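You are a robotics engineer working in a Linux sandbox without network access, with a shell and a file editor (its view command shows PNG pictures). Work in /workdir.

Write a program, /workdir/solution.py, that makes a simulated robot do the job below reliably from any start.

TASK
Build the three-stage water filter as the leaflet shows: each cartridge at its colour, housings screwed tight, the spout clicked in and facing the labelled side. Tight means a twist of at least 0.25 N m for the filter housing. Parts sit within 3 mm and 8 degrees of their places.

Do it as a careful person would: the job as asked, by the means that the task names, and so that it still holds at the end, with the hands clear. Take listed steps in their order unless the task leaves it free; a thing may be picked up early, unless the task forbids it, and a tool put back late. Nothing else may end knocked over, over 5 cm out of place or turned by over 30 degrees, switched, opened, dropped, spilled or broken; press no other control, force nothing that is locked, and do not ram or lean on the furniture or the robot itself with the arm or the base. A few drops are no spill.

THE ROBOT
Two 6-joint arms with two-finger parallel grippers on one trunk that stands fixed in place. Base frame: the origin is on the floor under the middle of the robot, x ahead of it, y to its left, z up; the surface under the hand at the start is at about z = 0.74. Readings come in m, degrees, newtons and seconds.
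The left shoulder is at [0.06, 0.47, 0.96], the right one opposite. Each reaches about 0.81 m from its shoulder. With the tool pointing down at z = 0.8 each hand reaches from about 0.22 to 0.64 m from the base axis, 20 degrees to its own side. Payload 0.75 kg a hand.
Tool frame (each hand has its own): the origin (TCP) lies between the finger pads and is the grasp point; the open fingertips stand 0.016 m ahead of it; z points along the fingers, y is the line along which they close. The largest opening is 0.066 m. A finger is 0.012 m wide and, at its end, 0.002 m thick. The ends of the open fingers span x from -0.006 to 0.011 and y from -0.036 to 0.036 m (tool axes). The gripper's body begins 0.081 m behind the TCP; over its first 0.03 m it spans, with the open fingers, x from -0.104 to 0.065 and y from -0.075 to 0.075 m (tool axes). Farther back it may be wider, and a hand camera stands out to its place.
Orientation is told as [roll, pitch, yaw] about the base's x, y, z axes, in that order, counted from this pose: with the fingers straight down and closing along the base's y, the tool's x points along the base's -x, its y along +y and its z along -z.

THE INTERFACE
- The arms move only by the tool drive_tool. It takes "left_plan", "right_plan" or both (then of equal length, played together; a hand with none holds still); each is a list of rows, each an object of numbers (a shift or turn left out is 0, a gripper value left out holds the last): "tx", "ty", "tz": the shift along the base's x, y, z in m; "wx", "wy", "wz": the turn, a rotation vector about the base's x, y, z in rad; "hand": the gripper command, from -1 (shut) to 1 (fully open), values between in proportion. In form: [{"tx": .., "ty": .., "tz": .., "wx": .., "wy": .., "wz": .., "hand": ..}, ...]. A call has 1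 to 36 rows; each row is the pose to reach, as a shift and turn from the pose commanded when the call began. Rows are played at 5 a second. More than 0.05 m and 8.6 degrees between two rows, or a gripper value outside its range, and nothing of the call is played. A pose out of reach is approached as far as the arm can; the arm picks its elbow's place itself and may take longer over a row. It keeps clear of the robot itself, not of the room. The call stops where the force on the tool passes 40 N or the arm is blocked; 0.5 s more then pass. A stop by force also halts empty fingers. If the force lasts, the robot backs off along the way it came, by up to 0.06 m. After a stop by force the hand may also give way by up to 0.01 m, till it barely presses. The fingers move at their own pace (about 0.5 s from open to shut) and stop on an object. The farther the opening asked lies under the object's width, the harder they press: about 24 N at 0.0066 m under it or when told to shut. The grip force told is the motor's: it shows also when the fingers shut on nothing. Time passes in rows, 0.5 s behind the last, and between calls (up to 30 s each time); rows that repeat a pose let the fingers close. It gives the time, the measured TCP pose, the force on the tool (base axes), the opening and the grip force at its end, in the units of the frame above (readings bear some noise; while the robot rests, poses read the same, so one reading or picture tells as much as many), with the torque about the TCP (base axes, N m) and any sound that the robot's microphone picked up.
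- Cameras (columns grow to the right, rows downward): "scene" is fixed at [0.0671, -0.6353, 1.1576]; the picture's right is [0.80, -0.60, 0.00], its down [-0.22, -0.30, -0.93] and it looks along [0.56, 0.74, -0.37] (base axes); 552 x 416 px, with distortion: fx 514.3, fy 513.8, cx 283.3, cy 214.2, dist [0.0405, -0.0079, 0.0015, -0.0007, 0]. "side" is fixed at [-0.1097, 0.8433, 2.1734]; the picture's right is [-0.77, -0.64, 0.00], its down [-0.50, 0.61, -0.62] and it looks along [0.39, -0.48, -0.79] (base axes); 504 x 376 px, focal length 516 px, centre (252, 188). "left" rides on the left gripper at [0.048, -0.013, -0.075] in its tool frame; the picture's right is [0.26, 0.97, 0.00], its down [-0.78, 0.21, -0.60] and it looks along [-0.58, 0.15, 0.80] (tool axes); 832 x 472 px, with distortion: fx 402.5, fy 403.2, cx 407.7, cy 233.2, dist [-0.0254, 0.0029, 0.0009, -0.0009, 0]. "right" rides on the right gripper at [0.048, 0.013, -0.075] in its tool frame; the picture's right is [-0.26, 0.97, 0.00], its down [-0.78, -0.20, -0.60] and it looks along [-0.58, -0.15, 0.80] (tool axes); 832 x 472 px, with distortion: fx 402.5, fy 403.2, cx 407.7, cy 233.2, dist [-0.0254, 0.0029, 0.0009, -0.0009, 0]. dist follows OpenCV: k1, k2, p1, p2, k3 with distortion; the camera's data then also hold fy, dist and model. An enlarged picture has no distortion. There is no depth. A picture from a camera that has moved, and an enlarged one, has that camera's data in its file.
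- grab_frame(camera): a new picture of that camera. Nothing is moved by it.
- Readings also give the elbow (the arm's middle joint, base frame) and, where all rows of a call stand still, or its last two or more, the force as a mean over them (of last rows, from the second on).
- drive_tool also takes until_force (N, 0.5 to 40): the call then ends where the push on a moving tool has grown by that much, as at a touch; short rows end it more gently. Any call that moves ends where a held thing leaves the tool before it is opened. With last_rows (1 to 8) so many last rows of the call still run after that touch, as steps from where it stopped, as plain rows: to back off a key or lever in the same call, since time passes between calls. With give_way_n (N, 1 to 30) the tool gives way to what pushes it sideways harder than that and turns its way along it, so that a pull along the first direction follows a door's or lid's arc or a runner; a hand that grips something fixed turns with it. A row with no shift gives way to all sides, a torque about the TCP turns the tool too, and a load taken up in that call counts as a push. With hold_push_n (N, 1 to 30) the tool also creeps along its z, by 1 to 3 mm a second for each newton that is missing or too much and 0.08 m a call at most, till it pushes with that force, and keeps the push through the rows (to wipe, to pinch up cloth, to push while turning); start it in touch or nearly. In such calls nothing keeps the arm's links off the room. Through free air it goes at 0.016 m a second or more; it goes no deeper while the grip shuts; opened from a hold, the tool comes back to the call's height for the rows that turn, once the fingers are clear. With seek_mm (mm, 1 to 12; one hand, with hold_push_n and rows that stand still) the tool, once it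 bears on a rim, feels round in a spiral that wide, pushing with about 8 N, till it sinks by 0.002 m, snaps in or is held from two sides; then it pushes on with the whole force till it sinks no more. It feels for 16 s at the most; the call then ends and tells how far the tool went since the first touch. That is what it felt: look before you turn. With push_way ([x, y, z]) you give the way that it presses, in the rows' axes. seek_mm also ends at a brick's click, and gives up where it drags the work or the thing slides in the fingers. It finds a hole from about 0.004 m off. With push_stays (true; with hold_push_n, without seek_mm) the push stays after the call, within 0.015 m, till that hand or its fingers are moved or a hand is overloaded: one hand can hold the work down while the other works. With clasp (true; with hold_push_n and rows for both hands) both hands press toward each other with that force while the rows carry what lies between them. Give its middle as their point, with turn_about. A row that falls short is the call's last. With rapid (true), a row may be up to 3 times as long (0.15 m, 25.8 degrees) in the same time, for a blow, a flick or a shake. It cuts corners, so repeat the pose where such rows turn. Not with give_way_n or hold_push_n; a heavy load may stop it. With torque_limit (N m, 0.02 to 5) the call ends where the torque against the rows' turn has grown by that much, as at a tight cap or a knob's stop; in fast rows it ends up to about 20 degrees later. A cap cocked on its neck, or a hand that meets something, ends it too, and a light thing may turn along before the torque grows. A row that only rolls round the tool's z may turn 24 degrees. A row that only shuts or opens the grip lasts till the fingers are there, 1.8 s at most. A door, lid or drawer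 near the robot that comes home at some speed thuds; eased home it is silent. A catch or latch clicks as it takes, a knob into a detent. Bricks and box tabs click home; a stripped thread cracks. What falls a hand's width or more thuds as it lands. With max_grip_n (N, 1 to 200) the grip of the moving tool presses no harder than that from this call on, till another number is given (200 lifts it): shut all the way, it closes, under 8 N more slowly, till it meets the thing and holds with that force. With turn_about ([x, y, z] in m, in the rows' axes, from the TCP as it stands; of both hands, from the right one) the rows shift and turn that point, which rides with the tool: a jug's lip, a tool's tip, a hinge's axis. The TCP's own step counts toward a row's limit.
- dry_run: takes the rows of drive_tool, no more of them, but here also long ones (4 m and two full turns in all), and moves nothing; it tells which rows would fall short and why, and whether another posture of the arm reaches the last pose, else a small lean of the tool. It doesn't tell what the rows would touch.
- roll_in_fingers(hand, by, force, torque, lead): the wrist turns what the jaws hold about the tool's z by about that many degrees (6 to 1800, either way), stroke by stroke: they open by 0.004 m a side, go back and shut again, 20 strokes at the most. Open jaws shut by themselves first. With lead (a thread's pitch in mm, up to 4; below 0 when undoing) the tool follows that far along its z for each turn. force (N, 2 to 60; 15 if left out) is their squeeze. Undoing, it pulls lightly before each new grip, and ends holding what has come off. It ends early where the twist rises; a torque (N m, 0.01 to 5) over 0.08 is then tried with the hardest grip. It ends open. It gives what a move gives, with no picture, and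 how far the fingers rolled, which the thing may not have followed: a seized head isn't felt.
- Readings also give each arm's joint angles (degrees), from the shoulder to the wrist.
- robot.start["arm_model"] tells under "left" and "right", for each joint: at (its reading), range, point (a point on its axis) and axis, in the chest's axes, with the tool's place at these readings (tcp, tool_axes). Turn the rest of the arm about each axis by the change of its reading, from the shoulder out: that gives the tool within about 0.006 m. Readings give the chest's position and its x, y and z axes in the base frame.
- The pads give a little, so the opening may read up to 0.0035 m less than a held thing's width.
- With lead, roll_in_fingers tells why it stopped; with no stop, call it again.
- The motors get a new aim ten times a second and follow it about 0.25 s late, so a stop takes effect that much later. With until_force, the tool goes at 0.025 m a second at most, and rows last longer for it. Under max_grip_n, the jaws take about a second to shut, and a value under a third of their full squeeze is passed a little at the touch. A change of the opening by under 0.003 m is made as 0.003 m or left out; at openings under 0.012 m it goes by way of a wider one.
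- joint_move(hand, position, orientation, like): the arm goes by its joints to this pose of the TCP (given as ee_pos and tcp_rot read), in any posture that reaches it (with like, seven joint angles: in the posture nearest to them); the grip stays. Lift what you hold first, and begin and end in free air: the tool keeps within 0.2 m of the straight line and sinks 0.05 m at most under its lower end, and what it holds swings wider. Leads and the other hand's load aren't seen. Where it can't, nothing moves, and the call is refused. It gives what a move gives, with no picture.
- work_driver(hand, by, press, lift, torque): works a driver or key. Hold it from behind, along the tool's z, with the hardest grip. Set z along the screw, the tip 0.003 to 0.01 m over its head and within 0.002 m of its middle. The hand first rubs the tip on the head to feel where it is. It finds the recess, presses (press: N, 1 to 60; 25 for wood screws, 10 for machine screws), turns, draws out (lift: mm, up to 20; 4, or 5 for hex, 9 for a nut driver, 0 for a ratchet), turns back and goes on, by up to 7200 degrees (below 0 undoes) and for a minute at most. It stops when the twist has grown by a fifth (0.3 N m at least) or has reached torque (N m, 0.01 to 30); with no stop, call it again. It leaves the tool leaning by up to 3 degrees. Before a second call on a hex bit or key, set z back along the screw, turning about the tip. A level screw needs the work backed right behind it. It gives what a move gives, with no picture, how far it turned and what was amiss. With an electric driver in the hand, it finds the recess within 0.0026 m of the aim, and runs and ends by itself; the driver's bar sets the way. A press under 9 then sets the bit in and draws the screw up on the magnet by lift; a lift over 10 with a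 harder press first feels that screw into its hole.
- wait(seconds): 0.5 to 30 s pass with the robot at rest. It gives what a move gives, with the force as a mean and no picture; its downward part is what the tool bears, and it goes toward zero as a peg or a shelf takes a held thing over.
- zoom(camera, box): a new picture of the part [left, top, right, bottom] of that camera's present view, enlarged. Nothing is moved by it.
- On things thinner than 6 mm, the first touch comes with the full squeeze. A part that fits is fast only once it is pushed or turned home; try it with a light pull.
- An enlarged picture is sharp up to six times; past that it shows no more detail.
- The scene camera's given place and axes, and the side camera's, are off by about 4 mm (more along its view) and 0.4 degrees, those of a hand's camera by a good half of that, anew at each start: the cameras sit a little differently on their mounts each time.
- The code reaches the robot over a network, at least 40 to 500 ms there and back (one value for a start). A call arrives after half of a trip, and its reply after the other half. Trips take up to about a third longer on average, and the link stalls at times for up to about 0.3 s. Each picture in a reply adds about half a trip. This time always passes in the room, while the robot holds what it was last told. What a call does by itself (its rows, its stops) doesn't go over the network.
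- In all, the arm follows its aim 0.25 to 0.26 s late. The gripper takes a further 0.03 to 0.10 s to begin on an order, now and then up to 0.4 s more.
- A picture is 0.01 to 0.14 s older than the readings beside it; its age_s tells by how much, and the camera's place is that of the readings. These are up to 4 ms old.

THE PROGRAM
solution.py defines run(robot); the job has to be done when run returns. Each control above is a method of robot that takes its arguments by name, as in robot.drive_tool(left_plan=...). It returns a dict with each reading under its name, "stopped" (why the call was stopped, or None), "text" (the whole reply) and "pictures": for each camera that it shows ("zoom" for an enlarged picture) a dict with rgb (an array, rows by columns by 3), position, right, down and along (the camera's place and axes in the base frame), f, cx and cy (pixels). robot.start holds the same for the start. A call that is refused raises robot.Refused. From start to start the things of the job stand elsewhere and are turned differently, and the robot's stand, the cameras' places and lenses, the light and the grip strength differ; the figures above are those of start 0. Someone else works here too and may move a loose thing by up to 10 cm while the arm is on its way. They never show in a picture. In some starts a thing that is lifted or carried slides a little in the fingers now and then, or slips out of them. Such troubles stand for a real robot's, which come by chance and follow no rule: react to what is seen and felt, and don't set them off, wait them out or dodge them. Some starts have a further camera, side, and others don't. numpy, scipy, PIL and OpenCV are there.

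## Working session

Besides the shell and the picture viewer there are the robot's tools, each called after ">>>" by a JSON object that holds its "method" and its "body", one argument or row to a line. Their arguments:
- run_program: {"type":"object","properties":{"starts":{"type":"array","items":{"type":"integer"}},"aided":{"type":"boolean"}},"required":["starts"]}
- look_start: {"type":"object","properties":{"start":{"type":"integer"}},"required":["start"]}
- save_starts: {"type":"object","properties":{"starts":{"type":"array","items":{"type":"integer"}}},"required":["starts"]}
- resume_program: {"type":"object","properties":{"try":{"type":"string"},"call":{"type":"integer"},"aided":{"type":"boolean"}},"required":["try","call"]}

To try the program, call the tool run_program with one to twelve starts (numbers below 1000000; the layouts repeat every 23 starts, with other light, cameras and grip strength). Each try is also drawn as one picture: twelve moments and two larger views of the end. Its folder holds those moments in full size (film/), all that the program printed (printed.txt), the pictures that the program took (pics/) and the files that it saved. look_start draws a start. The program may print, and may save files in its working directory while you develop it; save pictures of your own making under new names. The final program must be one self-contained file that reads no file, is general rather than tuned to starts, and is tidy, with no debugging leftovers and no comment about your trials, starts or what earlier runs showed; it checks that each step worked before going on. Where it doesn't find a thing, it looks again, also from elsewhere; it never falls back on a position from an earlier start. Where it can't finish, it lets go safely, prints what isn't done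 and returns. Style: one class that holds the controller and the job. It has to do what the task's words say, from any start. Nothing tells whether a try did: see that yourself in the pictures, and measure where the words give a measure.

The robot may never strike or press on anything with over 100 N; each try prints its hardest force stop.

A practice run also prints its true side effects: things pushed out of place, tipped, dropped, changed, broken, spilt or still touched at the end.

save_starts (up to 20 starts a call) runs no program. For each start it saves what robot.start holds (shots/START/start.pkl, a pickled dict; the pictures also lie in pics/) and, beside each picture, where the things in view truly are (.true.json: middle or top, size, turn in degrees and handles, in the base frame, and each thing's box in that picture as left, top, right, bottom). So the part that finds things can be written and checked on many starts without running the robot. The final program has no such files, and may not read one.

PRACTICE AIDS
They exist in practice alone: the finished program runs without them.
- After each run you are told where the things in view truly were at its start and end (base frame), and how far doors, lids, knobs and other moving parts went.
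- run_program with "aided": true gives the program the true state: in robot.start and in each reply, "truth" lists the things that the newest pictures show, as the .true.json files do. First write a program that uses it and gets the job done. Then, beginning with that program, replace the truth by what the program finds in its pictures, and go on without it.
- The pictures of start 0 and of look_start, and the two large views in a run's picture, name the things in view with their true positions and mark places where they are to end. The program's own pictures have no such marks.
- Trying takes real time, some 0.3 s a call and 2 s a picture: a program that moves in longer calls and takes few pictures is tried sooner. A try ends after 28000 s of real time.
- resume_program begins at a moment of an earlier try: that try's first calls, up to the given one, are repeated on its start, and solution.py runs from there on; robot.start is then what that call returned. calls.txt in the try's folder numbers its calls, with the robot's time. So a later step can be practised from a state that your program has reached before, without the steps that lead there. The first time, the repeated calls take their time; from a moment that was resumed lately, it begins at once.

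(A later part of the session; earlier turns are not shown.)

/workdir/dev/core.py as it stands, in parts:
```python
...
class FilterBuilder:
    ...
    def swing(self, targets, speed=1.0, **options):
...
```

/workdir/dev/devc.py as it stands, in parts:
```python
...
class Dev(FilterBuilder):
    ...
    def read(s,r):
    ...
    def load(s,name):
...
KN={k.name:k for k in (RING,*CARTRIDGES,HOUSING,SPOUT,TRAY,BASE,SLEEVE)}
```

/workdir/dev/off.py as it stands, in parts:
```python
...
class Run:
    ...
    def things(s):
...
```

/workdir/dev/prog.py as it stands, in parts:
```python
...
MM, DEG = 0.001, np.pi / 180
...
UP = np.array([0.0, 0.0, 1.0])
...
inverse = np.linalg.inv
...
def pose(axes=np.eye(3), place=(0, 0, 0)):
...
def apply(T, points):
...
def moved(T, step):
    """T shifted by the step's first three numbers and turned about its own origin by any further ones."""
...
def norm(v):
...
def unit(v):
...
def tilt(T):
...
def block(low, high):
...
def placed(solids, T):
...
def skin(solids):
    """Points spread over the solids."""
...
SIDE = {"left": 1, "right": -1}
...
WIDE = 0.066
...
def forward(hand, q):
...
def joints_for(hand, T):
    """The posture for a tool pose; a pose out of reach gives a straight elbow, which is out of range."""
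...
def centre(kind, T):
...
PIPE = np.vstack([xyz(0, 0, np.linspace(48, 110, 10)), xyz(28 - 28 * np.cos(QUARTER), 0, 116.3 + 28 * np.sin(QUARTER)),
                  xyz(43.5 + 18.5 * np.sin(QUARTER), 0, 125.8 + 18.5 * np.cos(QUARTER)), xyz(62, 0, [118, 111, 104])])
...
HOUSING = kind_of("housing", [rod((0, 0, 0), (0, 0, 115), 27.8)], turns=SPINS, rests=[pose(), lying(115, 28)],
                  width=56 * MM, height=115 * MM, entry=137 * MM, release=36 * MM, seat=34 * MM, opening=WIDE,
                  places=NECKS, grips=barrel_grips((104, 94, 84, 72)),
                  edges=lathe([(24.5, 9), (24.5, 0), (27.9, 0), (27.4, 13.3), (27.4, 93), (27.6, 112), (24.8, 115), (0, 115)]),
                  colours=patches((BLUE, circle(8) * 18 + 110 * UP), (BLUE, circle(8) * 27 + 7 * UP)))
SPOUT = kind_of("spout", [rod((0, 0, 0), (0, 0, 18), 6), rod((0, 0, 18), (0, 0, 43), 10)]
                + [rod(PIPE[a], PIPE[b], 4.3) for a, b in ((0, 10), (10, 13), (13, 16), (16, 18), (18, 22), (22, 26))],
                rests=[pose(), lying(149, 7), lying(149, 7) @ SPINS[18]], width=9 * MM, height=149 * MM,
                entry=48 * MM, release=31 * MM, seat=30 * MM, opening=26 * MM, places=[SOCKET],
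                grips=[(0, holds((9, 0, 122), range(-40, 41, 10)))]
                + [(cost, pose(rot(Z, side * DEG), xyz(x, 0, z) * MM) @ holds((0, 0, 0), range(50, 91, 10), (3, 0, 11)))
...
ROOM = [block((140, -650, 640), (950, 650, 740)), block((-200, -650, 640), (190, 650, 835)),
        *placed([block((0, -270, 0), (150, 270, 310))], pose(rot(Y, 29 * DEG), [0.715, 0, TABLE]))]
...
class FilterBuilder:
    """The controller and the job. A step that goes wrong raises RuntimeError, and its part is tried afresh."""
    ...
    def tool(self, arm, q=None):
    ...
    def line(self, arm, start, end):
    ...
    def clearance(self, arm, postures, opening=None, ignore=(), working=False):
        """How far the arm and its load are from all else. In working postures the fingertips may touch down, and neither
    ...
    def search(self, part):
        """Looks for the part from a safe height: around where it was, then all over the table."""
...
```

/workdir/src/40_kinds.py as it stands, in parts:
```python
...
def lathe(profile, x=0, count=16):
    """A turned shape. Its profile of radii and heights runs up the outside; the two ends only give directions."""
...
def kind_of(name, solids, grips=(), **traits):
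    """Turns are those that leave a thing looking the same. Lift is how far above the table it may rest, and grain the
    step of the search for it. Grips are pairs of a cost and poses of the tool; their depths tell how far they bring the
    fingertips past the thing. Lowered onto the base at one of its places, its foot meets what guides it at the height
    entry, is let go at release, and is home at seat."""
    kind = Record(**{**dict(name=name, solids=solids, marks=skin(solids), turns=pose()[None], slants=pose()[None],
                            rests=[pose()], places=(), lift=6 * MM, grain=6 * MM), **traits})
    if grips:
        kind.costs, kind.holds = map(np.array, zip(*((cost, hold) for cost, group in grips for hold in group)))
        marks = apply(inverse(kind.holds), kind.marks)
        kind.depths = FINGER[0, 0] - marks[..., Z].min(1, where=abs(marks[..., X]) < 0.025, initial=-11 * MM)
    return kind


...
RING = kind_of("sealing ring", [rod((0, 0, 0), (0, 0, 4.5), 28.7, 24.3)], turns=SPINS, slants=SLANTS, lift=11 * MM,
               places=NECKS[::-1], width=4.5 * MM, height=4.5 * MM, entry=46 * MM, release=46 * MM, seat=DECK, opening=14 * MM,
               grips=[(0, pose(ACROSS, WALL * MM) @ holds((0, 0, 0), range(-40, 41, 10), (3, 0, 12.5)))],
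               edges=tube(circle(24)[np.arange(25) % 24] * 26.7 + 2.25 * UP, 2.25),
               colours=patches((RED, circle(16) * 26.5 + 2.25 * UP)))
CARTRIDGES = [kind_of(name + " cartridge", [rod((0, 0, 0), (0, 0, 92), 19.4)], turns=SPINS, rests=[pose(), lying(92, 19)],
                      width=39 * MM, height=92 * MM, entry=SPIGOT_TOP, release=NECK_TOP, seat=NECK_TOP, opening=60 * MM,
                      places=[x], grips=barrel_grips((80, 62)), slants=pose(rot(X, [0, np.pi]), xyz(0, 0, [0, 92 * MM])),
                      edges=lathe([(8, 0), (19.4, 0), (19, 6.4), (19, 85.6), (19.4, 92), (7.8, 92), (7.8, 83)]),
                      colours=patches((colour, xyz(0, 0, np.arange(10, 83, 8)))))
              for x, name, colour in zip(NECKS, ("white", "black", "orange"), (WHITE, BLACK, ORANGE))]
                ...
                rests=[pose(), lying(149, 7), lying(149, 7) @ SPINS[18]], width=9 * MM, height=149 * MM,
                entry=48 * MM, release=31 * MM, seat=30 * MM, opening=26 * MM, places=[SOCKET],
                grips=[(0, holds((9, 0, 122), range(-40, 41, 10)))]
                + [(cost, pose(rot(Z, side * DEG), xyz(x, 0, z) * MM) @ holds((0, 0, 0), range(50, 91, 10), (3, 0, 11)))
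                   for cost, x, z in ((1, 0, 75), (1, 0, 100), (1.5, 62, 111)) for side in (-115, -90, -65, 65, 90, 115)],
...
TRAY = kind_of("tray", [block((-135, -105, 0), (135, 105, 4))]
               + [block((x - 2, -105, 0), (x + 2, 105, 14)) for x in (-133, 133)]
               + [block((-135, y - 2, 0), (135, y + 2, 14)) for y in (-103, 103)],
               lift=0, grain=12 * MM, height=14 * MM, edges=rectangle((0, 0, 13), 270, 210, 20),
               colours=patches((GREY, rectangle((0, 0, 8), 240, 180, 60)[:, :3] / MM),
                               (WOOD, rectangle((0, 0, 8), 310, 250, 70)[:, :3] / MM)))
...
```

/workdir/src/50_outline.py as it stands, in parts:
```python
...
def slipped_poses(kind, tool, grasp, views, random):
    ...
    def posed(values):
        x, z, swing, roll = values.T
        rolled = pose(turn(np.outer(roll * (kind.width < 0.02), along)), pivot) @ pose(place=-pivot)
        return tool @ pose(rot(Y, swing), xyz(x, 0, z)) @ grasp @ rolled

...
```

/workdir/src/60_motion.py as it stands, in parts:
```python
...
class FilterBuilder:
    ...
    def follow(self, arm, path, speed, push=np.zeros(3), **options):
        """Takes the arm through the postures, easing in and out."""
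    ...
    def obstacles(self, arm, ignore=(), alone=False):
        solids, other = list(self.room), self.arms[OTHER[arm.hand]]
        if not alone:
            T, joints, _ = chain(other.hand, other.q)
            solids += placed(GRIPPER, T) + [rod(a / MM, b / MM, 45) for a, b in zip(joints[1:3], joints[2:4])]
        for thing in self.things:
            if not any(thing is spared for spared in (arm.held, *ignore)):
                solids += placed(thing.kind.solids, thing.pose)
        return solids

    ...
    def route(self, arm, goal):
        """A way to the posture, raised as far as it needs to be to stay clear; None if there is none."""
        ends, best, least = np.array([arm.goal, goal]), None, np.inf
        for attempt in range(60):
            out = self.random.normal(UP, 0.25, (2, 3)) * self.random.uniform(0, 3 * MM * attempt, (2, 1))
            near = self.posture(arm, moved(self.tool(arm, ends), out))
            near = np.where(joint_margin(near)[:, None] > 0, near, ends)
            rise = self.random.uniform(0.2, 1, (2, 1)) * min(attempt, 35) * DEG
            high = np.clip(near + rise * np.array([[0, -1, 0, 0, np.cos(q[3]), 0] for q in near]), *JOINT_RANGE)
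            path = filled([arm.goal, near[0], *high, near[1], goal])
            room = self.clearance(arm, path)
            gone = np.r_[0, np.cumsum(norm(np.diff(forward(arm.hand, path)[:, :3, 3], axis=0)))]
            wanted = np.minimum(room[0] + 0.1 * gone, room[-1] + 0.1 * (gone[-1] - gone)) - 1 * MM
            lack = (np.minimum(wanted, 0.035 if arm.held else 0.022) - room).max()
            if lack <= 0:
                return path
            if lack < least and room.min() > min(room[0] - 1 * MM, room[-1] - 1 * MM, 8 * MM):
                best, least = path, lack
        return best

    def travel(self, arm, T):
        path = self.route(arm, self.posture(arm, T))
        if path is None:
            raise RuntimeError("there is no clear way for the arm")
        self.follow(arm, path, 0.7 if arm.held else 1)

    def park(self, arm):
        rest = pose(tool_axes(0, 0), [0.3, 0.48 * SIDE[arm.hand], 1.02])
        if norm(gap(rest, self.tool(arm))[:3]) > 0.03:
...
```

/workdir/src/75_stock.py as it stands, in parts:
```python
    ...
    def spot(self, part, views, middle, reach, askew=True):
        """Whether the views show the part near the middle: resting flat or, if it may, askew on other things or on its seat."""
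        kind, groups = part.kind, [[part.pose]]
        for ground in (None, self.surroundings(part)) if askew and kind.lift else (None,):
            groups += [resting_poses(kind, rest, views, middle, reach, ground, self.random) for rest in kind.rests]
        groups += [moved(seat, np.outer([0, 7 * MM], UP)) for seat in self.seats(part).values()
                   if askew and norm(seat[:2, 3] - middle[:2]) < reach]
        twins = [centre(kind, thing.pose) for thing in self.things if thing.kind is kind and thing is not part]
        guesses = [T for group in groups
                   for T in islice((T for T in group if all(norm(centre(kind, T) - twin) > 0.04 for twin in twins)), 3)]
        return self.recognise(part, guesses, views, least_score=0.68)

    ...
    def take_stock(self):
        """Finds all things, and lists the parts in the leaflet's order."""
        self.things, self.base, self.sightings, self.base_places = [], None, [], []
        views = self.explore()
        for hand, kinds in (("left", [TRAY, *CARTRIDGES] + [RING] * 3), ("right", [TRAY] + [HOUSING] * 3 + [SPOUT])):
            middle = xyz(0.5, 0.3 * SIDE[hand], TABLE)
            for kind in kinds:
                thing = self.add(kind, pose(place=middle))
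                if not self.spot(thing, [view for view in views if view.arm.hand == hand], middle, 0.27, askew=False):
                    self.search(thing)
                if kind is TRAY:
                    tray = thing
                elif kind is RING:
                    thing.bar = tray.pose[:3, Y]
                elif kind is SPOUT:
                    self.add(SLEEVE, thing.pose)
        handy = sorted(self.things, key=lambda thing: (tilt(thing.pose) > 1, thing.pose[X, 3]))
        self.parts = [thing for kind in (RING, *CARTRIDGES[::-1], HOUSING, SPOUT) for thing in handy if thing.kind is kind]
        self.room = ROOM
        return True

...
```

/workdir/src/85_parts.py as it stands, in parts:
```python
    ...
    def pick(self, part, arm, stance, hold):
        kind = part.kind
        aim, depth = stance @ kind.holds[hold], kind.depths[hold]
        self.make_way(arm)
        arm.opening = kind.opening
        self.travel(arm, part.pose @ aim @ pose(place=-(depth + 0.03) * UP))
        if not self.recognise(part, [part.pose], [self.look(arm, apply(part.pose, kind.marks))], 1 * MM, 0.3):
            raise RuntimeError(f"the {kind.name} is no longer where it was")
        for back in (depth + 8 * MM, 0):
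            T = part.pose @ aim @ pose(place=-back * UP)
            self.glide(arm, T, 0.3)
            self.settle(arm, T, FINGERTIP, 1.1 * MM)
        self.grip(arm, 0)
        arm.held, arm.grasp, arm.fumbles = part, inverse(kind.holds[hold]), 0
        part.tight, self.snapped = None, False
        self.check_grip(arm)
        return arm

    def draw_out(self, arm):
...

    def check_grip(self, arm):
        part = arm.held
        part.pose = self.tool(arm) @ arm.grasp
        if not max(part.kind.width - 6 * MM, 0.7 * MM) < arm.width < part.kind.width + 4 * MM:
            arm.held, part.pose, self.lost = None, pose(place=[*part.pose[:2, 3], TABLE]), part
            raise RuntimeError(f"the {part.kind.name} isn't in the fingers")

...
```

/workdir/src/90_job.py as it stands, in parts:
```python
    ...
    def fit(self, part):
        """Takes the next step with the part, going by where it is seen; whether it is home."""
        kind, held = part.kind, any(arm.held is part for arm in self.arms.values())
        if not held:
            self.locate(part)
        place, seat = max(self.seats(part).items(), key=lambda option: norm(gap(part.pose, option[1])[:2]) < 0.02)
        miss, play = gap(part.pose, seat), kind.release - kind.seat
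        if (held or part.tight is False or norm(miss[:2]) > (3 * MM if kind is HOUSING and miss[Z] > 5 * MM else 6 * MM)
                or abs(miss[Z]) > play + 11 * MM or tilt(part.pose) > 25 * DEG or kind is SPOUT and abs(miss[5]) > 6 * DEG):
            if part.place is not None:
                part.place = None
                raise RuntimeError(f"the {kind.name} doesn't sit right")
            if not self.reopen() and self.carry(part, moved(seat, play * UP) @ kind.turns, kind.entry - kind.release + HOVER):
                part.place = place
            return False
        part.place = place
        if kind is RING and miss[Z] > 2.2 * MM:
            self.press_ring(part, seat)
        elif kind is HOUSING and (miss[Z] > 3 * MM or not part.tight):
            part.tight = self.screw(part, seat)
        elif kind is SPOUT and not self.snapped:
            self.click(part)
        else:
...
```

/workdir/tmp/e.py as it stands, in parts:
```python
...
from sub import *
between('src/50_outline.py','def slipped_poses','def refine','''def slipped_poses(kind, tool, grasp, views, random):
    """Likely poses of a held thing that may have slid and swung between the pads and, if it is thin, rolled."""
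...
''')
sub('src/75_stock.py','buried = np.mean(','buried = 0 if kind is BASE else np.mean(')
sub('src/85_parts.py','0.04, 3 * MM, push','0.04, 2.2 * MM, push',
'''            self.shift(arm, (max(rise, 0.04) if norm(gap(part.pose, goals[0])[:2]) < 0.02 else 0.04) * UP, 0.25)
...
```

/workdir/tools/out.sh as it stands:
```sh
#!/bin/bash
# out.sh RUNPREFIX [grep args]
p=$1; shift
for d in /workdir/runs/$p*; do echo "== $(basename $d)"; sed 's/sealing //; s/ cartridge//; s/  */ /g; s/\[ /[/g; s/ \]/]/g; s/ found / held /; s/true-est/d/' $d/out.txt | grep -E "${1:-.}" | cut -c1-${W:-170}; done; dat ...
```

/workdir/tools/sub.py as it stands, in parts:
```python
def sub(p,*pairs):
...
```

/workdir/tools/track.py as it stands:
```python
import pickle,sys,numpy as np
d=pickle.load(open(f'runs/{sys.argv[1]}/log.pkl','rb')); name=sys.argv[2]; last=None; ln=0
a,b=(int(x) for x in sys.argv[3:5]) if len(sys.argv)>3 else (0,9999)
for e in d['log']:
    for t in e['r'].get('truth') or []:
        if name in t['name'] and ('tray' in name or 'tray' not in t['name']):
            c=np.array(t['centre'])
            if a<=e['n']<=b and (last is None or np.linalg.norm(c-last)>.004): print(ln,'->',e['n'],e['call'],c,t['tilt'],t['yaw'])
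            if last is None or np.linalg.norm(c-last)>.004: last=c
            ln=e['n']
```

```bash
cd /workdir && cat tools/fakenew.py | cut -c1-240 && cat tools/sub.py && grep -n "def filled" -A10 src/*.py && grep -n "def distance_to" -A22 src/10_geometry.py
```

```text
"""kinematic dry run on perturbed layouts: fakenew.py SEED..."""
import sys; sys.path[:0]=['/workdir/dev','/workdir/tools']
from fake import *
def make(seed):
    c=Fake(seed%20,seed); r=np.random.default_rng(seed); old=[t.pose for t in c.things]
    about=lambda p,d,a:pose(rot(Z,a),p+d)@pose(place=-p)
    for _ in range(500):
        M={s:about(xyz(.56,.3*s,0),r.uniform(-1,1,3)*[.025,.012,0],r.uniform(-6,6)*DEG) for s in(1,-1)}
        for t,T in zip(c.things,old):
            t.pose=about(T[:3,3],r.uniform(-1,1,3)*[.025,.02,0],r.uniform(0,7))@T if t is c.base else M[np.sign(T[1,3])]@T
            if tilt(T)>1: t.pose=about(centre(t.kind,t.pose),r.uniform(-1,1,3)*[.012,.015,0],r.uniform(-25,25)*DEG)@t.pose
        if all(distance_to([s for o in c.things if o is not t and (t is c.base or o.kind is not TRAY) for s in placed(o.kind.solids,o.pose)],apply(t.pose,t.kind.marks)).min()>(.01 if t is c.base else -.002) for t in c.things if t is c.base 
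    return c
if __name__=='__main__':
  for seed in map(int,sys.argv[1:]):
    c=make(seed); at=np.round(flat_place(c.base.pose)*[1000,1000,1/DEG]); prog.print=lambda m:c.out.append(' !'+m[-30:]) if not c.out or m[-20:] not in c.out[-1] else None
    c.run(); print(seed,'OK' if all(p.home for p in c.parts) else 'FAIL',at,np.round(flat_place(c.base.pose)*[1000,1000,1/DEG]),''.join(c.out[:-1])[:260],flush=True)
def sub(p,*pairs):
    p='/workdir/'+p; s=open(p).read()
    for a,b in zip(pairs[::2],pairs[1::2]):
        assert a in s,(p,a)
        s=s.replace(a,b)
    open(p,'w').write(s)
def between(p,a,b,new):
    p='/workdir/'+p; s=open(p).read(); i=s.index(a); j=s.index(b,i+1) if b else len(s); open(p,'w').write(s[:i]+new+s[j:])
src/10_geometry.py:115:def filled(path):
src/10_geometry.py-116-    """The postures, with more of them in between."""
src/10_geometry.py-117-    return np.vstack([path[0]] + [np.linspace(a, b, int(abs(b - a).max() / (2 * DEG)) + 2)[1:]
src/10_geometry.py-118-                                  for a, b in zip(path, path[1:])])
src/10_geometry.py-119-
src/10_geometry.py-120-
src/10_geometry.py-121-# Solids stand for things in tests of clearance and of lines of sight. They are given in millimetres.
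src/10_geometry.py-122-
src/10_geometry.py-123-def block(low, high):
src/10_geometry.py-124-    low, high = np.multiply(low, MM), np.multiply(high, MM)
src/10_geometry.py-125-    return Record(frame=pose(place=(low + high) / 2), half=(high - low) / 2, round=False)
140:def distance_to(solids, points, limit=0.08):
141-    """Each point's signed distance from the nearest solid, up to the limit."""
142-    flat = np.reshape(points, (-1, 3))
143-    low, high = flat.min(0, initial=9), flat.max(0, initial=-9)
144-    least = np.full(len(flat), float(limit))
145-    for solid in solids:
146-        middle = solid.frame[:3, 3]
147-        if norm(middle - np.clip(middle, low, high)) < solid.half.sum() + limit:
148-            x, y, z = abs(solid.frame[:3, :3].T @ (flat - middle).T)
149-            if solid.round:
150-                beyond = np.array([abs(np.sqrt(x * x + y * y) - solid.half[Y]) - solid.half[X], z - solid.half[Z]])
151-            else:
152-                beyond = np.array([x, y, z]) - solid.half[:, None]
153-            least = np.minimum(least, norm(np.maximum(beyond, 0).T) + np.minimum(beyond.max(0), 0))
154-    return least.reshape(np.shape(points)[:-1])
155-
156-
157-def skin(solids):
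158-    """Points spread over the solids."""
159-    square = np.round(circle(8))
160-    return np.vstack([apply(solid.frame, (circle(8) * solid.half[:2].sum() if solid.round else square * solid.half) + z * UP)
161-                      for solid in solids for z in np.linspace(-1, 1, int(solid.half[Z] / 0.014) + 2) * solid.half[Z]])
```

```bash
cd /workdir && cat > tools/state.py <<'E'
"""rebuild a planner state from a run's log: st=state(run,n)"""
import sys,pickle; sys.path[:0]=['/workdir/dev','/workdir/tools']
from devc import *
def state(run,n,held=None):
    d=pickle.load(open(f'/workdir/runs/{run}/log.pkl','rb'))
    c=FilterBuilder.__new__(FilterBuilder); c.random=np.random.default_rng(0); c.room=ROOM; c.snapped=False
    m=[m for m in d['meta'] if m['n']<=n][-1]; nxt=[m for m in d['meta'] if m['n']>n][0]
    c.things=[Record(kind=KN[k],pose=T,place=None,home=False,tries=0,tight=None) for k,T in m['things']]; c.base=c.things[0]
    c.arms={h:Record(hand=h,errors=d['errors'][h],opening=WIDE,held=None,visited=[]) for h in SIDE}
    c.read(d['log'][n-1]['r'])
    for a in c.arms.values(): a.goal=a.q
    return c,d
E
cat > tmp/t1.py <<'E'
import sys; sys.path[:0]=['/workdir/tools']
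from state import *
c,d=state('033_start7',587); a=c.arms['right']; c0,_=state('033_start7',586)
h=min([t for t in c.things if t.kind is HOUSING],key=lambda t:norm(centre(HOUSING,t.pose)-c.tool(a)[:3,3]))
a.held=h; a.grasp=inverse(c0.tool(c0.arms['right']))@h.pose; T=c.tool(a)
sp=[t for t in c.things if t.kind is SPOUT][0]
print('spout pipe in tool',np.round(apply(inverse(T)@sp.pose,PIPE[::3]*MM)*1000).tolist())
print('room0',c.clearance(a,a.q))
for name,w in (('up',UP),('back',-T[:3,Z]),('x',T[:3,X]),('-x',-T[:3,X]),('y',T[:3,Y]),('-y',-T[:3,Y]),('z',T[:3,Z])):
    p=c.line(a,T,moved(T,.1*w)); print(name,w,np.round(c.clearance(a,p)*1000))
rows=d['log'][759]['kw']['right_plan']; P=moved(forward('right',a.q),np.array([[r[k] for k in('tx','ty','tz','wx','wy','wz')] for r in rows]))
q=joints_for('right',P); print(np.round(c.clearance(a,q)*1000)); print(np.round((P[:12,:3,3]-P[0,:3,3])*1000).tolist())
E
OMP_NUM_THREADS=1 python tmp/t1.py
```

```text
spout pipe in tool [[48.0, -76.0, -21.0], [30.0, -78.0, -31.0], [13.0, -81.0, -41.0], [-5.0, -83.0, -51.0], [-24.0, -82.0, -61.0], [-38.0, -67.0, -65.0], [-43.0, -40.0, -63.0], [-38.0, -28.0, -58.0], [-24.0, -23.0, -49.0]]
room0 4.9806601794037675e-05
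up [0. 0. 1.] [ -4.  -9. -17. -15. -12. -13.  -9.   1.  11.  20.]
back [-0.05 -0.87  0.49] [ 1.  1.  1.  2.  2.  6.  2.  1.  6. -3.]
x [ 0.15 -0.49 -0.86] [  2.   5.  11.  13.   5.  -3. -11. -18. -26. -34. -42.]
-x [-0.15  0.49  0.86] [ -5. -13. -22. -19. -17. -20. -11.  -2.   7.   9.  11.]
y [-0.99 -0.03 -0.16] [ -9. -18. -13.  -4.   5.  14.  22.  22.  20.  19.  19.]
-y [0.99 0.03 0.16] [  2.  -4. -12. -16. -13.  -9. -18. -13.  -4.   4.   2.]
z [ 0.05  0.87 -0.49] [  1.  -4.  -7. -10.  -9.  -4. -11. -17. -19. -17.]
[ 2. -3.  2.  4.  4. 17. 40. 40. 40. 40. 40. 40. 40. 40. 40. 40. 40. 40. 40. 40. 40. 40. 40. 40. 40. 40. 40. 40. 40. 40. 40. 40. 40. 40. 40. 40.]
[[0.0, 0.0, 0.0], [6.0, -13.0, 14.0], [14.0, -35.0, 33.0], [18.0, -58.0, 52.0], [18.0, -57.0, 82.0], [16.0, -55.0, 112.0], [12.0, -54.0, 142.0], [5.0, -52.0, 171.0], [-6.0, -46.0, 188.0], [-18.0, -44.0, 197.0], [-30.0, -43.0, 205.0], [-41.0, -44.0, 213.0]]
```

```bash
cd /workdir && W=130 tools/out.sh 033_start47 | awk '/HOLD 130/,/HOLD 321/' | head -50; echo ...; W=130 tools/out.sh 033_start47 | awk '/HOLD 353/,/HOLD 519/' | grep -v -E 'HOME|base OK|orange OK|black OK' | head -30; python tools/track.py 033_start47 white 0 520
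```

```text
HOLD 130 ring left lean 11/10 camz 0.2 z14 q [-22. 43. 82. 7. 62. 46.] slant 0
 rec 140 held ring OK v1 e0.70 c0.65 est [61.4 -0.5 81.1] t0.4 d [-0.3 0.1 -1.1] t1.0
 rec 146 held ring OK v1 e0.69 c0.65 est [60.6 -1.4 48.2] t1.0 d [-0.1 0.2 -1.2] t0.0
 rec 157 spot ring OK v2 e0.85 c0.87 est [57.1 -11.9 42.7] t22.8 d [-0.4 -1.1 -0.7] t23.0
Trying again, since the ring doesn't sit right.
 rec 163 inspect base OK v2 e0.68 c0.76 est [0. 0. 30.5] t0.1 d [0. 0. -0.5] t0.0
 rec 167 inspect ring OK v2 e0.85 c0.84 est [57. -12.5 42.3] t22.6 d [-0.3 -0.5 -0.3] t23.0
HOLD 167 ring right lean 33/0 camz -0.0 z15 q [68. 32. 108. -56. 29. 18.] slant -10
 settle 172 r [-2.1 3. 4.7] -> [-0.4 4.3 4.2] 10
Trying again, since the ring isn't in the fingers.
SEARCH 187 ring
 rec 199 spot ring OK v5 e0.77 c0.92 est [58.7 -3.3 40.5] t19.9 d [0.3 -0.5 0.5] t20.0
 rec 204 spot base OK v2 e0.55 c0.77 est [-0. -0. 30.5] t0.7 d [0. 0. -0.5] t0.0
 rec 208 inspect ring OK v2 e0.78 c0.82 est [58.7 -3.1 40.4] t22.3 d [0.2 -0.7 0.6] t20.0
PRESS 208
 rec 219 inspect ring OK v2 e0.83 c0.54 est [59.6 1. 31.8] t1.4 d [1.1 -0.1 -0.8] t0.0
HOME 219 ring
 rec 224 inspect ring OK v2 e0.85 c0.87 est [-158.4 374.1 13.4] t1.3 d [1.7 -0.2 -0.4] t0.0
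HOLD 224 ring left lean 1/0 camz -0.0 z15 q [-16. 44. 81. -2. 56. -115.] slant 0
 rec 232 held ring OK v1 e0.68 c0.65 est [-24.8 -2.6 76.3] t0.4 d [0.7 -0.1 -1.3] t0.0
 settle 233 l [-0.9 -1.2 -0.3] -> [-0.3 -0. -0.6] 4
 rec 240 held ring OK v1 e0.64 c0.65 est [-23.4 -0.3 49.9] t0.3 d [1. 0.2 -0.9] t1.0
 rec 249 inspect ring OK v2 e0.63 c0.41 est [-23.6 -1.7 30.3] t7.4 d [0.3 2.1 7.7] t12.0
HOME 249 ring
 rec 253 inspect ring OK v2 e0.85 c0.87 est [-125.2 455.6 13.9] t0.6 d [1.9 0. -0.9] t0.0
HOLD 253 ring left lean 11/0 camz -0.0 z15 q [-14. 53. 62. 2. 56. -117.] slant -10
 rec 262 held ring OK v1 e0.70 c0.65 est [-106.5 -1.6 78.1] t0.3 d [0. 0.9 -0.1] t1.0
 rec 266 held ring OK v1 e0.66 c0.65 est [-108.6 -0.2 49.2] t0.7 d [0.3 0.6 -0.2] t1.0
 rec 276 spot ring OK v2 e0.86 c0.87 est [-116. -5.9 42.3] t22.3 d [0.5 0.3 0.7] t23.0
Trying again, since the ring doesn't sit right.
 rec 283 spot base OK v2 e0.59 c0.67 est [0. 0. 30.5] t0.2 d [0. 0. -0.5] t0.0
 rec 288 inspect ring OK v2 e0.85 c0.87 est [-115.8 -5.8 42.1] t22.7 d [0.3 0.2 0.9] t23.0
HOLD 288 ring left lean 23/0 camz 0.0 z15 q [-48. 25. 113. -38. 36. -135.] slant 30
 rec 298 held ring OK v1 e0.67 c0.65 est [-105.3 3.9 69.2] t25.4 d [-0.8 -0.1 -3.2] t24.0
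 rec 303 held ring OK v3 e0.72 c0.81 est [-105.9 3.3 66.1] t23.4 d [1.5 -0.5 0.9] t23.0
 rec 308 held ring OK v1 e0.65 c0.65 est [-106.9 1.7 49.8] t0.9 d [-0.8 -0.4 -0.8] t2.0
 rec 317 inspect ring OK v2 e0.82 c0.54 est [-108.4 -0.4 32.1] t1.7 d [1. 0.3 -1.1] t0.0
HOME 317 ring
 rec 321 inspect orange OK v2 e0.84 c0.81 est [-246.3 410. 50.4] t0.2 d [1.9 0.9 -0.4] t0.0
HOLD 321 orange left lean 20/20 camz -0.3 z62 q [3. 41. 80. -25. 64. 105.] slant 0
...
HOLD 353 black left lean 0/0 camz 0.0 z62 q [-8. 26. 105. -2. 50. -111.] slant 0
Trying again, since there is no clear way for the arm.
 settle 376 l [1. 0.9 -1.1] -> [0.8 0.4 -1.1] 4
 rec 396 spot white OK v2 e0.43 c0.77 est [-296.8 248.7 73.5] t42.3 d [85.3 243.1 -23.5] t0.0
HOLD 396 white left lean 42/0 camz 0.0 z62 q [-33. 32. 103. 28. 80. 31.] slant 0
 rec 398 pick white FAIL v1 e0.00 c0.50 est [-296.8 248.7 73.5] t42.3 d [85.3 243.1 -23.5] t0.0
Trying again, since the white is no longer where it was.
 rec 410 spot white FAIL v2 e0.03 c0.33 est [-296.8 248.7 73.5] t42.3 d [85.3 243.1 -23.5] t0.0
SEARCH 410 white
 rec 424 spot white FAIL v5 e0.00 c0.45 est [-296.8 248.7 73.5] t42.3 d [85.3 243.1 -23.5] t0.0
 rec 434 spot white FAIL v5 e-0.03 c0.31 est [-296.8 248.7 73.5] t42.3 d [85.3 243.1 -23.5] t0.0
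 rec 445 spot white OK v5 e0.46 c0.77 est [141.2 350.5 75.6] t74.1 d [-352.7 141.3 -25.6] t0.0
 rec 449 spot white FAIL v2 e-0.01 c0.83 est [141.2 350.5 75.6] t74.1 d [-352.7 141.3 -25.6] t0.0
Trying again, since the white isn't seen well enough.
 rec 460 spot white FAIL v2 e-0.04 c0.42 est [141.2 350.5 75.6] t74.1 d [-352.7 141.3 -25.6] t0.0
SEARCH 460 white
 rec 471 spot white FAIL v5 e0.03 c0.58 est [141.2 350.5 75.6] t74.1 d [-352.7 141.3 -25.6] t0.0
 rec 481 spot white FAIL v5 e0.01 c0.83 est [141.2 350.5 75.6] t74.1 d [-352.7 141.3 -25.6] t0.0
 rec 491 spot white FAIL v5 e-0.04 c0.83 est [141.2 350.5 75.6] t74.1 d [-352.7 141.3 -25.6] t0.0
 rec 501 spot white OK v5 e0.61 c0.86 est [-212.8 491.4 50.] t0.8 d [1.3 0.4 0.] t0.0
 rec 505 inspect white OK v2 e0.80 c0.71 est [-213.4 491.2 50.7] t0.1 d [1.9 0.7 -0.7] t0.0
 rec 519 inspect white OK v2 e0.83 c0.63 est [-213.4 491.1 50.8] t0.2 d [1.9 0.8 -0.8] t0.0
HOLD 519 white left lean 10/10 camz -0.2 z62 q [-3. 49. 62. -2. 60. -5.] slant 0
0 -> 1 joint_move [0.634 0.431 0.79 ] 0 -81.0
```

```bash
cd /workdir && cat > tools/spotstat.py <<'E'
import re,glob,sys,collections,numpy as np
R=collections.defaultdict(list)
for f in sorted(glob.glob('runs/0[2-9]*/out.txt')):
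    if int(f[5:8])<int(sys.argv[1]): continue
    for l in open(f):
        m=re.match(r' rec (\d+) (spot|inspect) (.*?) OK v(\d+) e(\S+) c(\S+) est \[.*?\] t(\S+).*true-est \[(.*?)\] t(\S+)',l)
        if m:
            d=np.linalg.norm([float(x) for x in m[8].split()]); R[m[3],m[2],'v2' if m[4]=='2' else 'v5',d<6].append((float(m[5]),float(m[6])))
for k in sorted(R):
    v=sorted(R[k]); print(k,len(v),' '.join('%.2f/%.2f'%x for x in (v[:7] if k[3] else v[-7:])))
E
python tools/spotstat.py 28; cat tools/stock.py | cut -c1-220
```

```text
('base', 'inspect', 'v2', np.True_) 67 0.63/0.56 0.63/0.80 0.63/0.80 0.64/0.58 0.64/0.63 0.65/0.60 0.65/0.62
('base', 'spot', 'v2', np.True_) 38 0.46/0.59 0.50/0.64 0.50/0.68 0.53/0.53 0.53/0.60 0.53/0.61 0.53/0.62
('base', 'spot', 'v5', np.True_) 1 0.59/0.92
('black cartridge', 'inspect', 'v2', np.True_) 61 0.72/0.82 0.73/0.82 0.75/0.82 0.76/0.77 0.76/0.85 0.76/0.86 0.77/0.80
('black cartridge', 'spot', 'v2', np.True_) 1 0.79/0.74
('housing', 'inspect', 'v2', np.False_) 1 0.69/0.62
('housing', 'inspect', 'v2', np.True_) 240 0.62/0.56 0.65/0.53 0.65/0.65 0.66/0.52 0.66/0.58 0.66/0.60 0.66/0.64
('housing', 'spot', 'v2', np.True_) 6 0.70/0.49 0.70/0.70 0.72/0.70 0.74/0.65 0.75/0.57 0.78/0.70
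('housing', 'spot', 'v5', np.True_) 1 0.80/0.69
('orange cartridge', 'inspect', 'v2', np.False_) 15 0.65/0.57 0.65/0.64 0.65/0.65 0.67/0.68 0.69/0.48 0.70/0.83 0.73/0.52
('orange cartridge', 'inspect', 'v2', np.True_) 68 0.72/0.79 0.73/0.87 0.74/0.80 0.75/0.65 0.75/0.70 0.75/0.84 0.76/0.69
('orange cartridge', 'spot', 'v2', np.True_) 1 0.79/0.87
('sealing ring', 'inspect', 'v2', np.False_) 8 0.63/0.41 0.63/0.41 0.65/0.39 0.67/0.44 0.69/0.46 0.79/0.43 0.83/0.41
('sealing ring', 'inspect', 'v2', np.True_) 154 0.63/0.43 0.67/0.52 0.71/0.85 0.72/0.55 0.72/0.56 0.73/0.52 0.74/0.52
('sealing ring', 'spot', 'v2', np.True_) 8 0.79/0.82 0.82/0.76 0.83/0.73 0.84/0.76 0.84/0.76 0.84/0.77 0.85/0.87
('sealing ring', 'spot', 'v5', np.True_) 1 0.77/0.92
('spout', 'inspect', 'v2', np.True_) 62 0.66/0.49 0.67/0.80 0.68/0.52 0.68/0.59 0.68/0.77 0.68/0.87 0.69/0.57
('spout', 'spot', 'v2', np.False_) 9 0.44/0.39 0.44/0.69 0.48/0.73 0.52/0.66 0.57/0.56 0.59/0.52 0.60/0.78
('spout', 'spot', 'v2', np.True_) 18 0.45/0.55 0.61/0.85 0.63/0.49 0.65/0.73 0.65/0.85 0.67/0.86 0.68/0.70
('spout', 'spot', 'v5', np.False_) 12 0.44/0.51 0.45/0.45 0.45/0.47 0.45/0.72 0.49/0.58 0.53/0.63 0.59/0.39
('spout', 'spot', 'v5', np.True_) 1 0.44/0.89
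('white cartridge', 'inspect', 'v2', np.True_) 54 0.67/0.87 0.70/0.73 0.70/0.83 0.70/0.85 0.70/0.87 0.70/0.87 0.73/0.87
('white cartridge', 'spot', 'v2', np.False_) 3 0.40/0.77 0.40/0.81 0.43/0.77
('white cartridge', 'spot', 'v2', np.True_) 1 0.63/0.83
('white cartridge', 'spot', 'v5', np.False_) 1 0.46/0.77
('white cartridge', 'spot', 'v5', np.True_) 2 0.58/0.93 0.61/0.86
"""stock.py RUN...: redoes the initial finding and the base checks"""
import sys; sys.path.insert(0,'/workdir/tools')
from cands import *
for name in sys.argv[1:]:
    R=Run(name); out=[]; cache={}; nb=0
    for r in R.recs:
        if r['by']=='spot' and R.m[r['n'][-1]]['tag']=='explore':
            K,V,c,p=setup(R,dict(r,n=[])); V=cache.setdefault(tuple(r['n']),None) or [R.view(n,True) for n in r['n']]; cache[tuple(r['n'])]=V
            p.pose=pose(place=[.5,0,.74]); ok=c.spot(p,V,xyz(.5,.3*SIDE[V[0].arm.hand],TABLE),.27,False)
            e=min([norm(middle(K,p.pose)-middle(K,t.pose))*1000 for t in R.things() if t.kind is K]+[999])
            out.append('%s%s %.0f/%.0f%s'%(K.name.split()[-1][0],'' if ok else ' FAIL',100*edge_match(K.edges,p.pose,V,.8*MM,c.screens(p,p.pose)),100*colour_match(K,p.pose,V),' ERR%.0f'%e if e>18 else ''))
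        elif r['kind']=='base' and len(r['guesses'])==1 and r['by']=='inspect' and nb<8:
            K,V,c,p=setup(R,r); nb+=1; ok=c.recognise(p,r['guesses'],V,least_edges=0); out.append('B%.0f'%(100*edge_match(K.edges,p.pose,V,.8*MM,c.screens(p,p.pose))))
    print(name,*out,'cpu %.0f'%time.process_time(),flush=True)
```

```bash
cd /workdir && python - <<'E'
import re,glob,numpy as np
for f in sorted(glob.glob('runs/0[2-9]*/out.txt')):
    if int(f[5:8])<28: continue
    k=0
    for l in open(f):
        m=re.match(r' rec (\d+) (spot|inspect) (.*?) OK v(\d+) e(\S+) c(\S+) est \[.*?\] t(\S+).*true-est \[(.*?)\] t(\S+)',l)
        if m and m[2]=='inspect' and np.linalg.norm([float(x) for x in m[8].split()])>6:
            k+=1
            if k<4: print(f[5:-8],re.sub(' +',' ',l.strip())[:140])
E
```

```text
028_start1 rec 179 inspect sealing ring OK v2 e0.79 c0.43 est [59.2 0.3 31.4] t5.0 true-est [ 0.8 -0.3 6.6] t12.0
028_start5 rec 233 inspect sealing ring OK v2 e0.83 c0.41 est [-107.3 -1.6 30.6] t6.4 true-est [-1.5 1.3 8.4] t15.0
028_start7 rec 540 inspect housing OK v2 e0.69 c0.62 est [562.3 -65.1 22.1] t97.7 true-est [-3.6 3.9 5.9] t90.0
028_start7 rec 714 inspect orange cartridge OK v2 e0.57 c0.41 est [ 45. -44.5 65.2] t21.2 true-est [12.7 44.2 26.8] t2.0
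028_start7 rec 725 inspect orange cartridge OK v2 e0.61 c0.65 est [ 49.6 -44.9 38.7] t35.8 true-est [ 8.1 44.6 53.3] t2.0
029_start10 rec 168 inspect sealing ring OK v2 e0.65 c0.39 est [-23.4 -0.2 30.9] t3.8 true-est [-0.7 0.7 7.1] t12.0
029_start11 rec 214 inspect sealing ring OK v2 e0.63 c0.41 est [-22.5 -0.3 31.4] t5.0 true-est [-0.8 -0.5 6.6] t13.0
029_start13 rec 144 inspect sealing ring OK v2 e0.69 c0.46 est [59.8 -0.9 30.5] t9.5 true-est [0.2 0.9 7.5] t13.0
030_start16 rec 274 inspect sealing ring OK v2 e0.67 c0.44 est [-108.1 -0.1 30.9] t6.2 true-est [-0.8 0.9 8.1] t14.0
033_start47 rec 249 inspect sealing ring OK v2 e0.63 c0.41 est [-23.6 -1.7 30.3] t7.4 true-est [0.3 2.1 7.7] t12.0
033_start57 rec 176 inspect sealing ring OK v2 e0.62 c0.43 est [-23.5 -0.8 28.7] t9.1 true-est [-0.2 0.5 9.3] t14.0
```

```bash
cd /workdir && (OMP_NUM_THREADS=1 timeout 560 python tools/stock.py 033_start47 033_start2 033_start7 032_start23 > tmp/s1.txt 2>&1 &) ; OMP_NUM_THREADS=1 timeout 560 python tools/stock.py 033_start52 033_start57 032_start35 032_start41 | sed 's/ B[0-9]*//g'; sleep 5; sed 's/ B[0-9]*//g' tmp/s1.txt; grep -h 'inspect sealing ring OK' runs/03*/out.txt | awk '{print}' | python -c "
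import sys,re
v=[]
for l in sys.stdin:
    m=re.search(r'est \[(.*?)\] t(\S+) true-est \[(.*?)\] t(\S+)',l)
    if m and float(m[4])<2 and 25<float(m[1].split()[2])<36: v.append(float(m[2]))
print(len(v),sorted(v)[-12:])"
```

```text
033_start52 t 64/79 c 52/62 c 70/89 c 65/77 r 75/91 r 75/91 r 75/76 t 54/80 h 68/52 h 68/52 h 64/42 s 63/63 cpu 56
033_start57 t 63/85 c 58/69 c 71/88 c 72/84 r 78/94 r 78/86 r 70/83 t 62/80 h 73/68 h 66/65 h 67/74 s 61/73 cpu 113
032_start35 t 63/78 c 54/71 c 75/86 c 75/74 r 76/87 r 71/91 r 71/68 t 55/79 h 62/75 h 62/75 h 63/51 s 62/61 cpu 169
032_start41 t 64/81 c 58/74 c 72/89 c 72/80 r 74/78 r 68/85 r 68/85 t 53/81 h 65/68 h 66/72 h 58/37 s 56/66 cpu 226
033_start47 t 71/84 c 58/51 c 78/80 c 75/75 r 79/93 r 77/93 r 77/93 t 45/82 h 61/61 h 59/45 h FAIL -6/0 ERR248 s 60/61 cpu 58
033_start2 t 65/85 c 49/79 c 66/89 c 63/81 r 77/88 r 71/80 r 71/82 t 55/76 h 62/71 h 62/71 h 60/57 s 55/70 cpu 117
033_start7 t 64/84 c 61/78 c 71/90 c 72/81 r 81/90 r 75/81 r 70/83 t 52/81 h 65/63 h 66/66 h 55/78 s 62/67 cpu 177
50 [2.6, 2.8, 3.0, 3.4, 3.5, 3.5, 3.7, 3.8, 3.9, 4.2, 4.7, 5.1]
```

```bash
cd /workdir && python - <<'E'
import pickle,numpy as np
d=pickle.load(open('runs/033_start47/log.pkl','rb'))
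for r in d['recs']:
    if r['n'][-1]<400 and (r['kind'].startswith('white') or r['n'][-1]<100 and r['kind'] in('housing',)): print(r['n'],r['kind'],r['by'],r['ok'],np.round(r['pose'][:3,3]*1000),np.round(r['pose'][:3,2],2))
E
python tools/calls.py 033_start47 353 360 | cut -c1-170; python tools/calls.py 033_start47 391 397 | cut -c1-170; cat tools/recs2.py | cut -c1-200
```

```text
[6, 8, 10, 12, 14] white cartridge spot True [467. 400. 744.] [-0. -0.  1.]
[29, 31, 34, 36, 38] housing spot True [ 468. -249.  771.] [-0.06 -1.    0.  ]
[29, 31, 34, 36, 38] housing spot True [ 566. -243.  744.] [-0. -0.  1.]
[29, 31, 34, 36, 38] housing spot True [ 655. -240.  744.] [-0.01  0.    1.  ]
[394, 396] white cartridge inspect False [467. 400. 744.] [-0. -0.  1.]
[394, 396] white cartridge spot True [385. 403. 779.] [ 0.1  -0.67  0.74]
[398] white cartridge pick False [385. 403. 779.] [ 0.1  -0.67  0.74]
353 zoom {'camera': 'left', 'box': [254, 96, 559, 269]}
354 drive l 29 [ 72.4 -92.1 -37.3] {} 1021.8 [459.8 404.  881.8] w 60.2 0.0 F [-7.0, 2.6, 0.8] [-0.04, 0.1, -0.07] [  8.3  17.7 101.4   2.3  62.2 110.4] 
355 zoom {'camera': 'left', 'box': [214, 0, 597, 216]}
356 drive l 5 [ -4.    0.7 -25.6] {} 1024.7 [460.9 403.3 861.2] w 60.2 0.0 F [1.6, 0.9, 3.0] [-0.05, 0.1, -0.07] [  8.6  19.7 102.9   2.2  58.4 110.7] 
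357 drive l 8 [  0.3   0.6 -53.7] {} 1027.2 [461.9 403.4 808.1] w 60.2 0.1 F [2.2, 0.3, 3.3] [0.07, 0.04, 0.04] [  8.6  25.8 105.2   2.2  50.1 110.7] 
358 drive l 2 [-2.   0.9 -0.8] {} 1028.5 [459.8 403.5 806.2] w 60.2 0.0 F [2.4, 1.1, 2.8] [-0.02, -0.11, -0.15] [  8.6  26.  105.3   2.2  50.3 110.9] 
359 drive l 2 [0. 0. 0.] {} 1030.1 [458.5 404.  805.8] w 38.1 32.6 F [4.7, -0.8, 6.9] [0.06, 0.29, 0.01] [  8.6  26.  105.3   2.2  50.5 110.9] 
360 drive l 8 [ 6.9 -1.3 51.9] {} 1032.7 [458.6 403.9 844.2] w 38.1 33.2 F [0.4, 0.9, -5.5] [-0.09, -0.05, -0.08] [  8.6  21.6 103.8   2.1  56.5 111. ] 
391 drive l 22 [-122.   -31.9  -45.1] {} 1115.8 [273.9  37.9 906. ] w 65.9 0.1 F [2.0, -2.4, 2.9] [0.06, 0.09, 0.15] [63.6 27.7 80.2  0.2 70.8 49.4] 
392 zoom {'camera': 'left', 'box': [142, 85, 575, 331]}
393 drive l 28 [132.3 487.6  19.8] {} 1123.3 [405.5 521.9 927.7] w 65.9 0.1 F [1.6, 0.2, 4.4] [0.04, 0.14, 0.09] [-35.7  -0.7 140.5  82.8  53.5  67.7] 
394 zoom {'camera': 'left', 'box': [311, 72, 598, 235]}
395 drive l 29 [ -80.5 -117.1  -54.2] {} 1130.8 [324.1 407.9 871.4] w 65.9 0.0 F [6.4, -2.7, -1.3] [0.02, 0.08, 0.07] [ 28.3 -11.  146.8 -38.7  34.5  30.7] 
396 zoom {'camera': 'left', 'box': [244, 112, 609, 319]}
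397 drive l 14 [ 70.  -91.3  10.2] {} 1143.9 [392.8 318.1 880.9] w 60.2 0.0 F [-8.0, 6.4, 0.6] [0.13, -0.03, 0.09] [ 37.6  31.1  90.5 -24.4  93.5 -33.7] 
"""recs2.py SIZE run:n ...: overlays across runs"""
import sys; sys.path[:0]=['/workdir/dev','/workdir/tools']
from recs import *
out=int(sys.argv[1]); ims=[]
for a in sys.argv[2:]:
    name,n=a.split(':'); R=Run(name); r=[r for r in R.recs if r['n'][-1]<=int(n)][-1]
    for n in r['n']: ims.append(draw(R.view(n),KN[r['kind']],r['pose'] if r['ok'] else r['guesses'][0],out,f"{name} {n} {r['by']} {'' if r['ok'] else 'FAIL'}"))
sheet(ims,min(len(ims),1300//out))
```

```bash
cd /workdir && cp -r src tmp/src_033 && python - <<'E'
import sys; sys.path.insert(0,'tools')
from sub import *
sub('src/50_outline.py','pose(rot(Y, swing), xyz(x, 0, z))','pose(rot(Y, swing.clip(-1, 1)), xyz(x, 0, z))')
sub('src/75_stock.py',
'''        twins = [centre(kind, thing.pose) for thing in self.things if thing.kind is kind and thing is not part]
''','''        twins = [centre(kind, thing.pose) for thing in self.things if thing.kind.edges is kind.edges and thing is not part]
''','twin) > 0.04 for','twin) > 0.03 for',
'[TRAY, *CARTRIDGES] + [RING] * 3','[TRAY, *CARTRIDGES[::-1]] + [RING] * 3')
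sub('src/40_kinds.py',
'''CARTRIDGES = [kind_of(''','''BARREL = lathe([(8, 0), (19.4, 0), (19, 6.4), (19, 85.6), (19.4, 92), (7.8, 92), (7.8, 83)])
CARTRIDGES = [kind_of(''',
'''                      edges=lathe([(8, 0), (19.4, 0), (19, 6.4), (19, 85.6), (19.4, 92), (7.8, 92), (7.8, 83)]),
                      colours=patches''','''                      edges=BARREL, colours=patches''',
'''    kind = Record(**{**dict(name=name, solids=solids, marks=skin(solids), turns=pose()[None], slants=pose()[None],
                            rests=[pose()], places=(), lift=6 * MM, grain=6 * MM), **traits})''',
'''    kind = Record(**{**dict(name=name, solids=solids, marks=skin(solids), hollows=[], edges=None, turns=pose()[None],
                            slants=pose()[None], rests=[pose()], places=(), lift=6 * MM, grain=6 * MM), **traits})''',
'''    """Turns are those that leave a thing looking the same. Lift is how far above the table it may rest, and grain the
    step of the search for it. Grips are pairs of a cost and poses of the tool; their depths tell how far they bring the
    fingertips past the thing. Lowered onto the base at one of its places, its foot meets what guides it at the height
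    entry, is let go at release, and is home at seat."""''',
'''    """Turns are those that leave a thing looking the same. Hollows are spaces in which a hand could get hooked. Lift is
    how far above the table it may rest, and grain the step of the search for it. Grips are pairs of a cost and poses of
    the tool; their depths tell how far they bring the fingertips past the thing. Lowered onto the base at one of its
    places, its foot meets what guides it at the height entry, is let go at release, and is home at seat."""''',
'''                entry=48 * MM, release=31 * MM, seat=30 * MM, opening=26 * MM, places=[SOCKET],
''','''                entry=48 * MM, release=31 * MM, seat=30 * MM, opening=26 * MM, places=[SOCKET],
                hollows=[block((0, -2, 0), (62, 2, 130))],
''')
sub('src/60_motion.py',
'''                solids += placed(thing.kind.solids, thing.pose)
        return solids''','''                solids += placed(thing.kind.solids + thing.kind.hollows, thing.pose)
        return solids''',
'''            out = self.random.normal(UP, 0.25, (2, 3)) * self.random.uniform(0, 3 * MM * attempt, (2, 1))
''','''            ways = unit(UP - self.tool(arm, ends)[:, :3, Z] * self.random.choice([0, 0, 1, 9], (2, 1)))
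            out = self.random.normal(ways, self.random.uniform(0, 0.3)) * self.random.uniform(0, 3 * MM * attempt, (2, 1))
''',
'''        self.follow(arm, path, 0.7 if arm.held else 1)
''','''        self.follow(arm, path, 0.7 if arm.held else 1)
        if norm(gap(T, self.tool(arm))[:3]) > 0.03:
            raise RuntimeError("the arm has fallen short")
''')
sub('src/85_parts.py',
'''        self.check_grip(arm)
        return arm
''','''        self.check_grip(arm, kind.width - 6 * MM, kind.width + 4 * MM)
        return arm
''',
'''    def check_grip(self, arm):
''','''    def check_grip(self, arm, least=0, most=WIDE):
''','''        if not max(part.kind.width - 6 * MM, 0.7 * MM) < arm.width < part.kind.width + 4 * MM:
''','''        if not max(least, 0.5 * MM) < arm.width < most:
''')
sub('src/90_job.py','if kind is RING and miss[Z] > 2.2 * MM:','if kind is RING and (miss[Z] > 2.2 * MM or tilt(part.pose) > (3 + part.tries / 3) * DEG):')
E
grep -n "edges" src/40_kinds.py | cut -c1-80; python tools/calls.py 033_start47 361 366 | cut -c1-150; cat tools/fake.py | cut -c1-220
```

```text
43:    kind = Record(**{**dict(name=name, solids=solids, marks=skin(solids), hol
83:               edges=tube(circle(24)[np.arange(25) % 24] * 26.7 + 2.25 * UP, 
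89:                      edges=BARREL, colours=patches((colour, xyz(0, 0, np.ara
94:                  edges=lathe([(24.5, 9), (24.5, 0), (27.9, 0), (27.4, 13.3),
104:                edges=np.vstack([lathe([(6, 1), (6, 18), (9.8, 18), (9.8, 42
110:               lift=0, grain=12 * MM, height=14 * MM, edges=rectangle((0, 0,
116:               edges=np.vstack([rectangle((0, 0, 28.5), 294, 94, 25), lathe(
361 joint l 0   1034.2 [458.5 403.6 844.6] w 38.1 32.8 F [-0.1, -0.8, -1.4] [0.07, 0.03, 0.03] [  8.6  21.5 103.7   2.2  56.6 111. ] 
362 joint r 0   1035.3 [ 304.5 -478.9 1026.1] w 65.6 0.1 F [-1.4, -0.2, -1.9] [0.0, -0.11, 0.02] [ -2.3 -22.4 119.    0.3  81.8   0.5] 
363 drive l 36 [-169.1   74.5  176.9] {} 1043.7 [ 293.   477.2 1030.5] w 38.1 33.2 F [0.5, -1.1, 3.1] [-0.08, 0.08, 0.13] [ -4.  -22.6 118.4   2.6  85
364 drive l 2 [  0.9   0.4 -10.2] {} 1045.1 [ 294.8  478.4 1018.7] w 38.1 33.0 F [0.8, 0.3, 3.2] [-0.03, 0.09, -0.08] [ -4.  -22.1 120.2   2.4  83.2  
365 drive r 16 [-139.   470.1 -103.7] {} 1049.5 [169.7 -14.7 918.5] w 65.6 0.1 F [-0.5, -6.7, 0.3] [-0.17, 0.03, 0.02] [ 82.5  15.  101.2 -19.5  47.  
366 zoom {'camera': 'right', 'box': [0, 0, 557, 316]}cat: tools/fake.py: No such file or directory
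```

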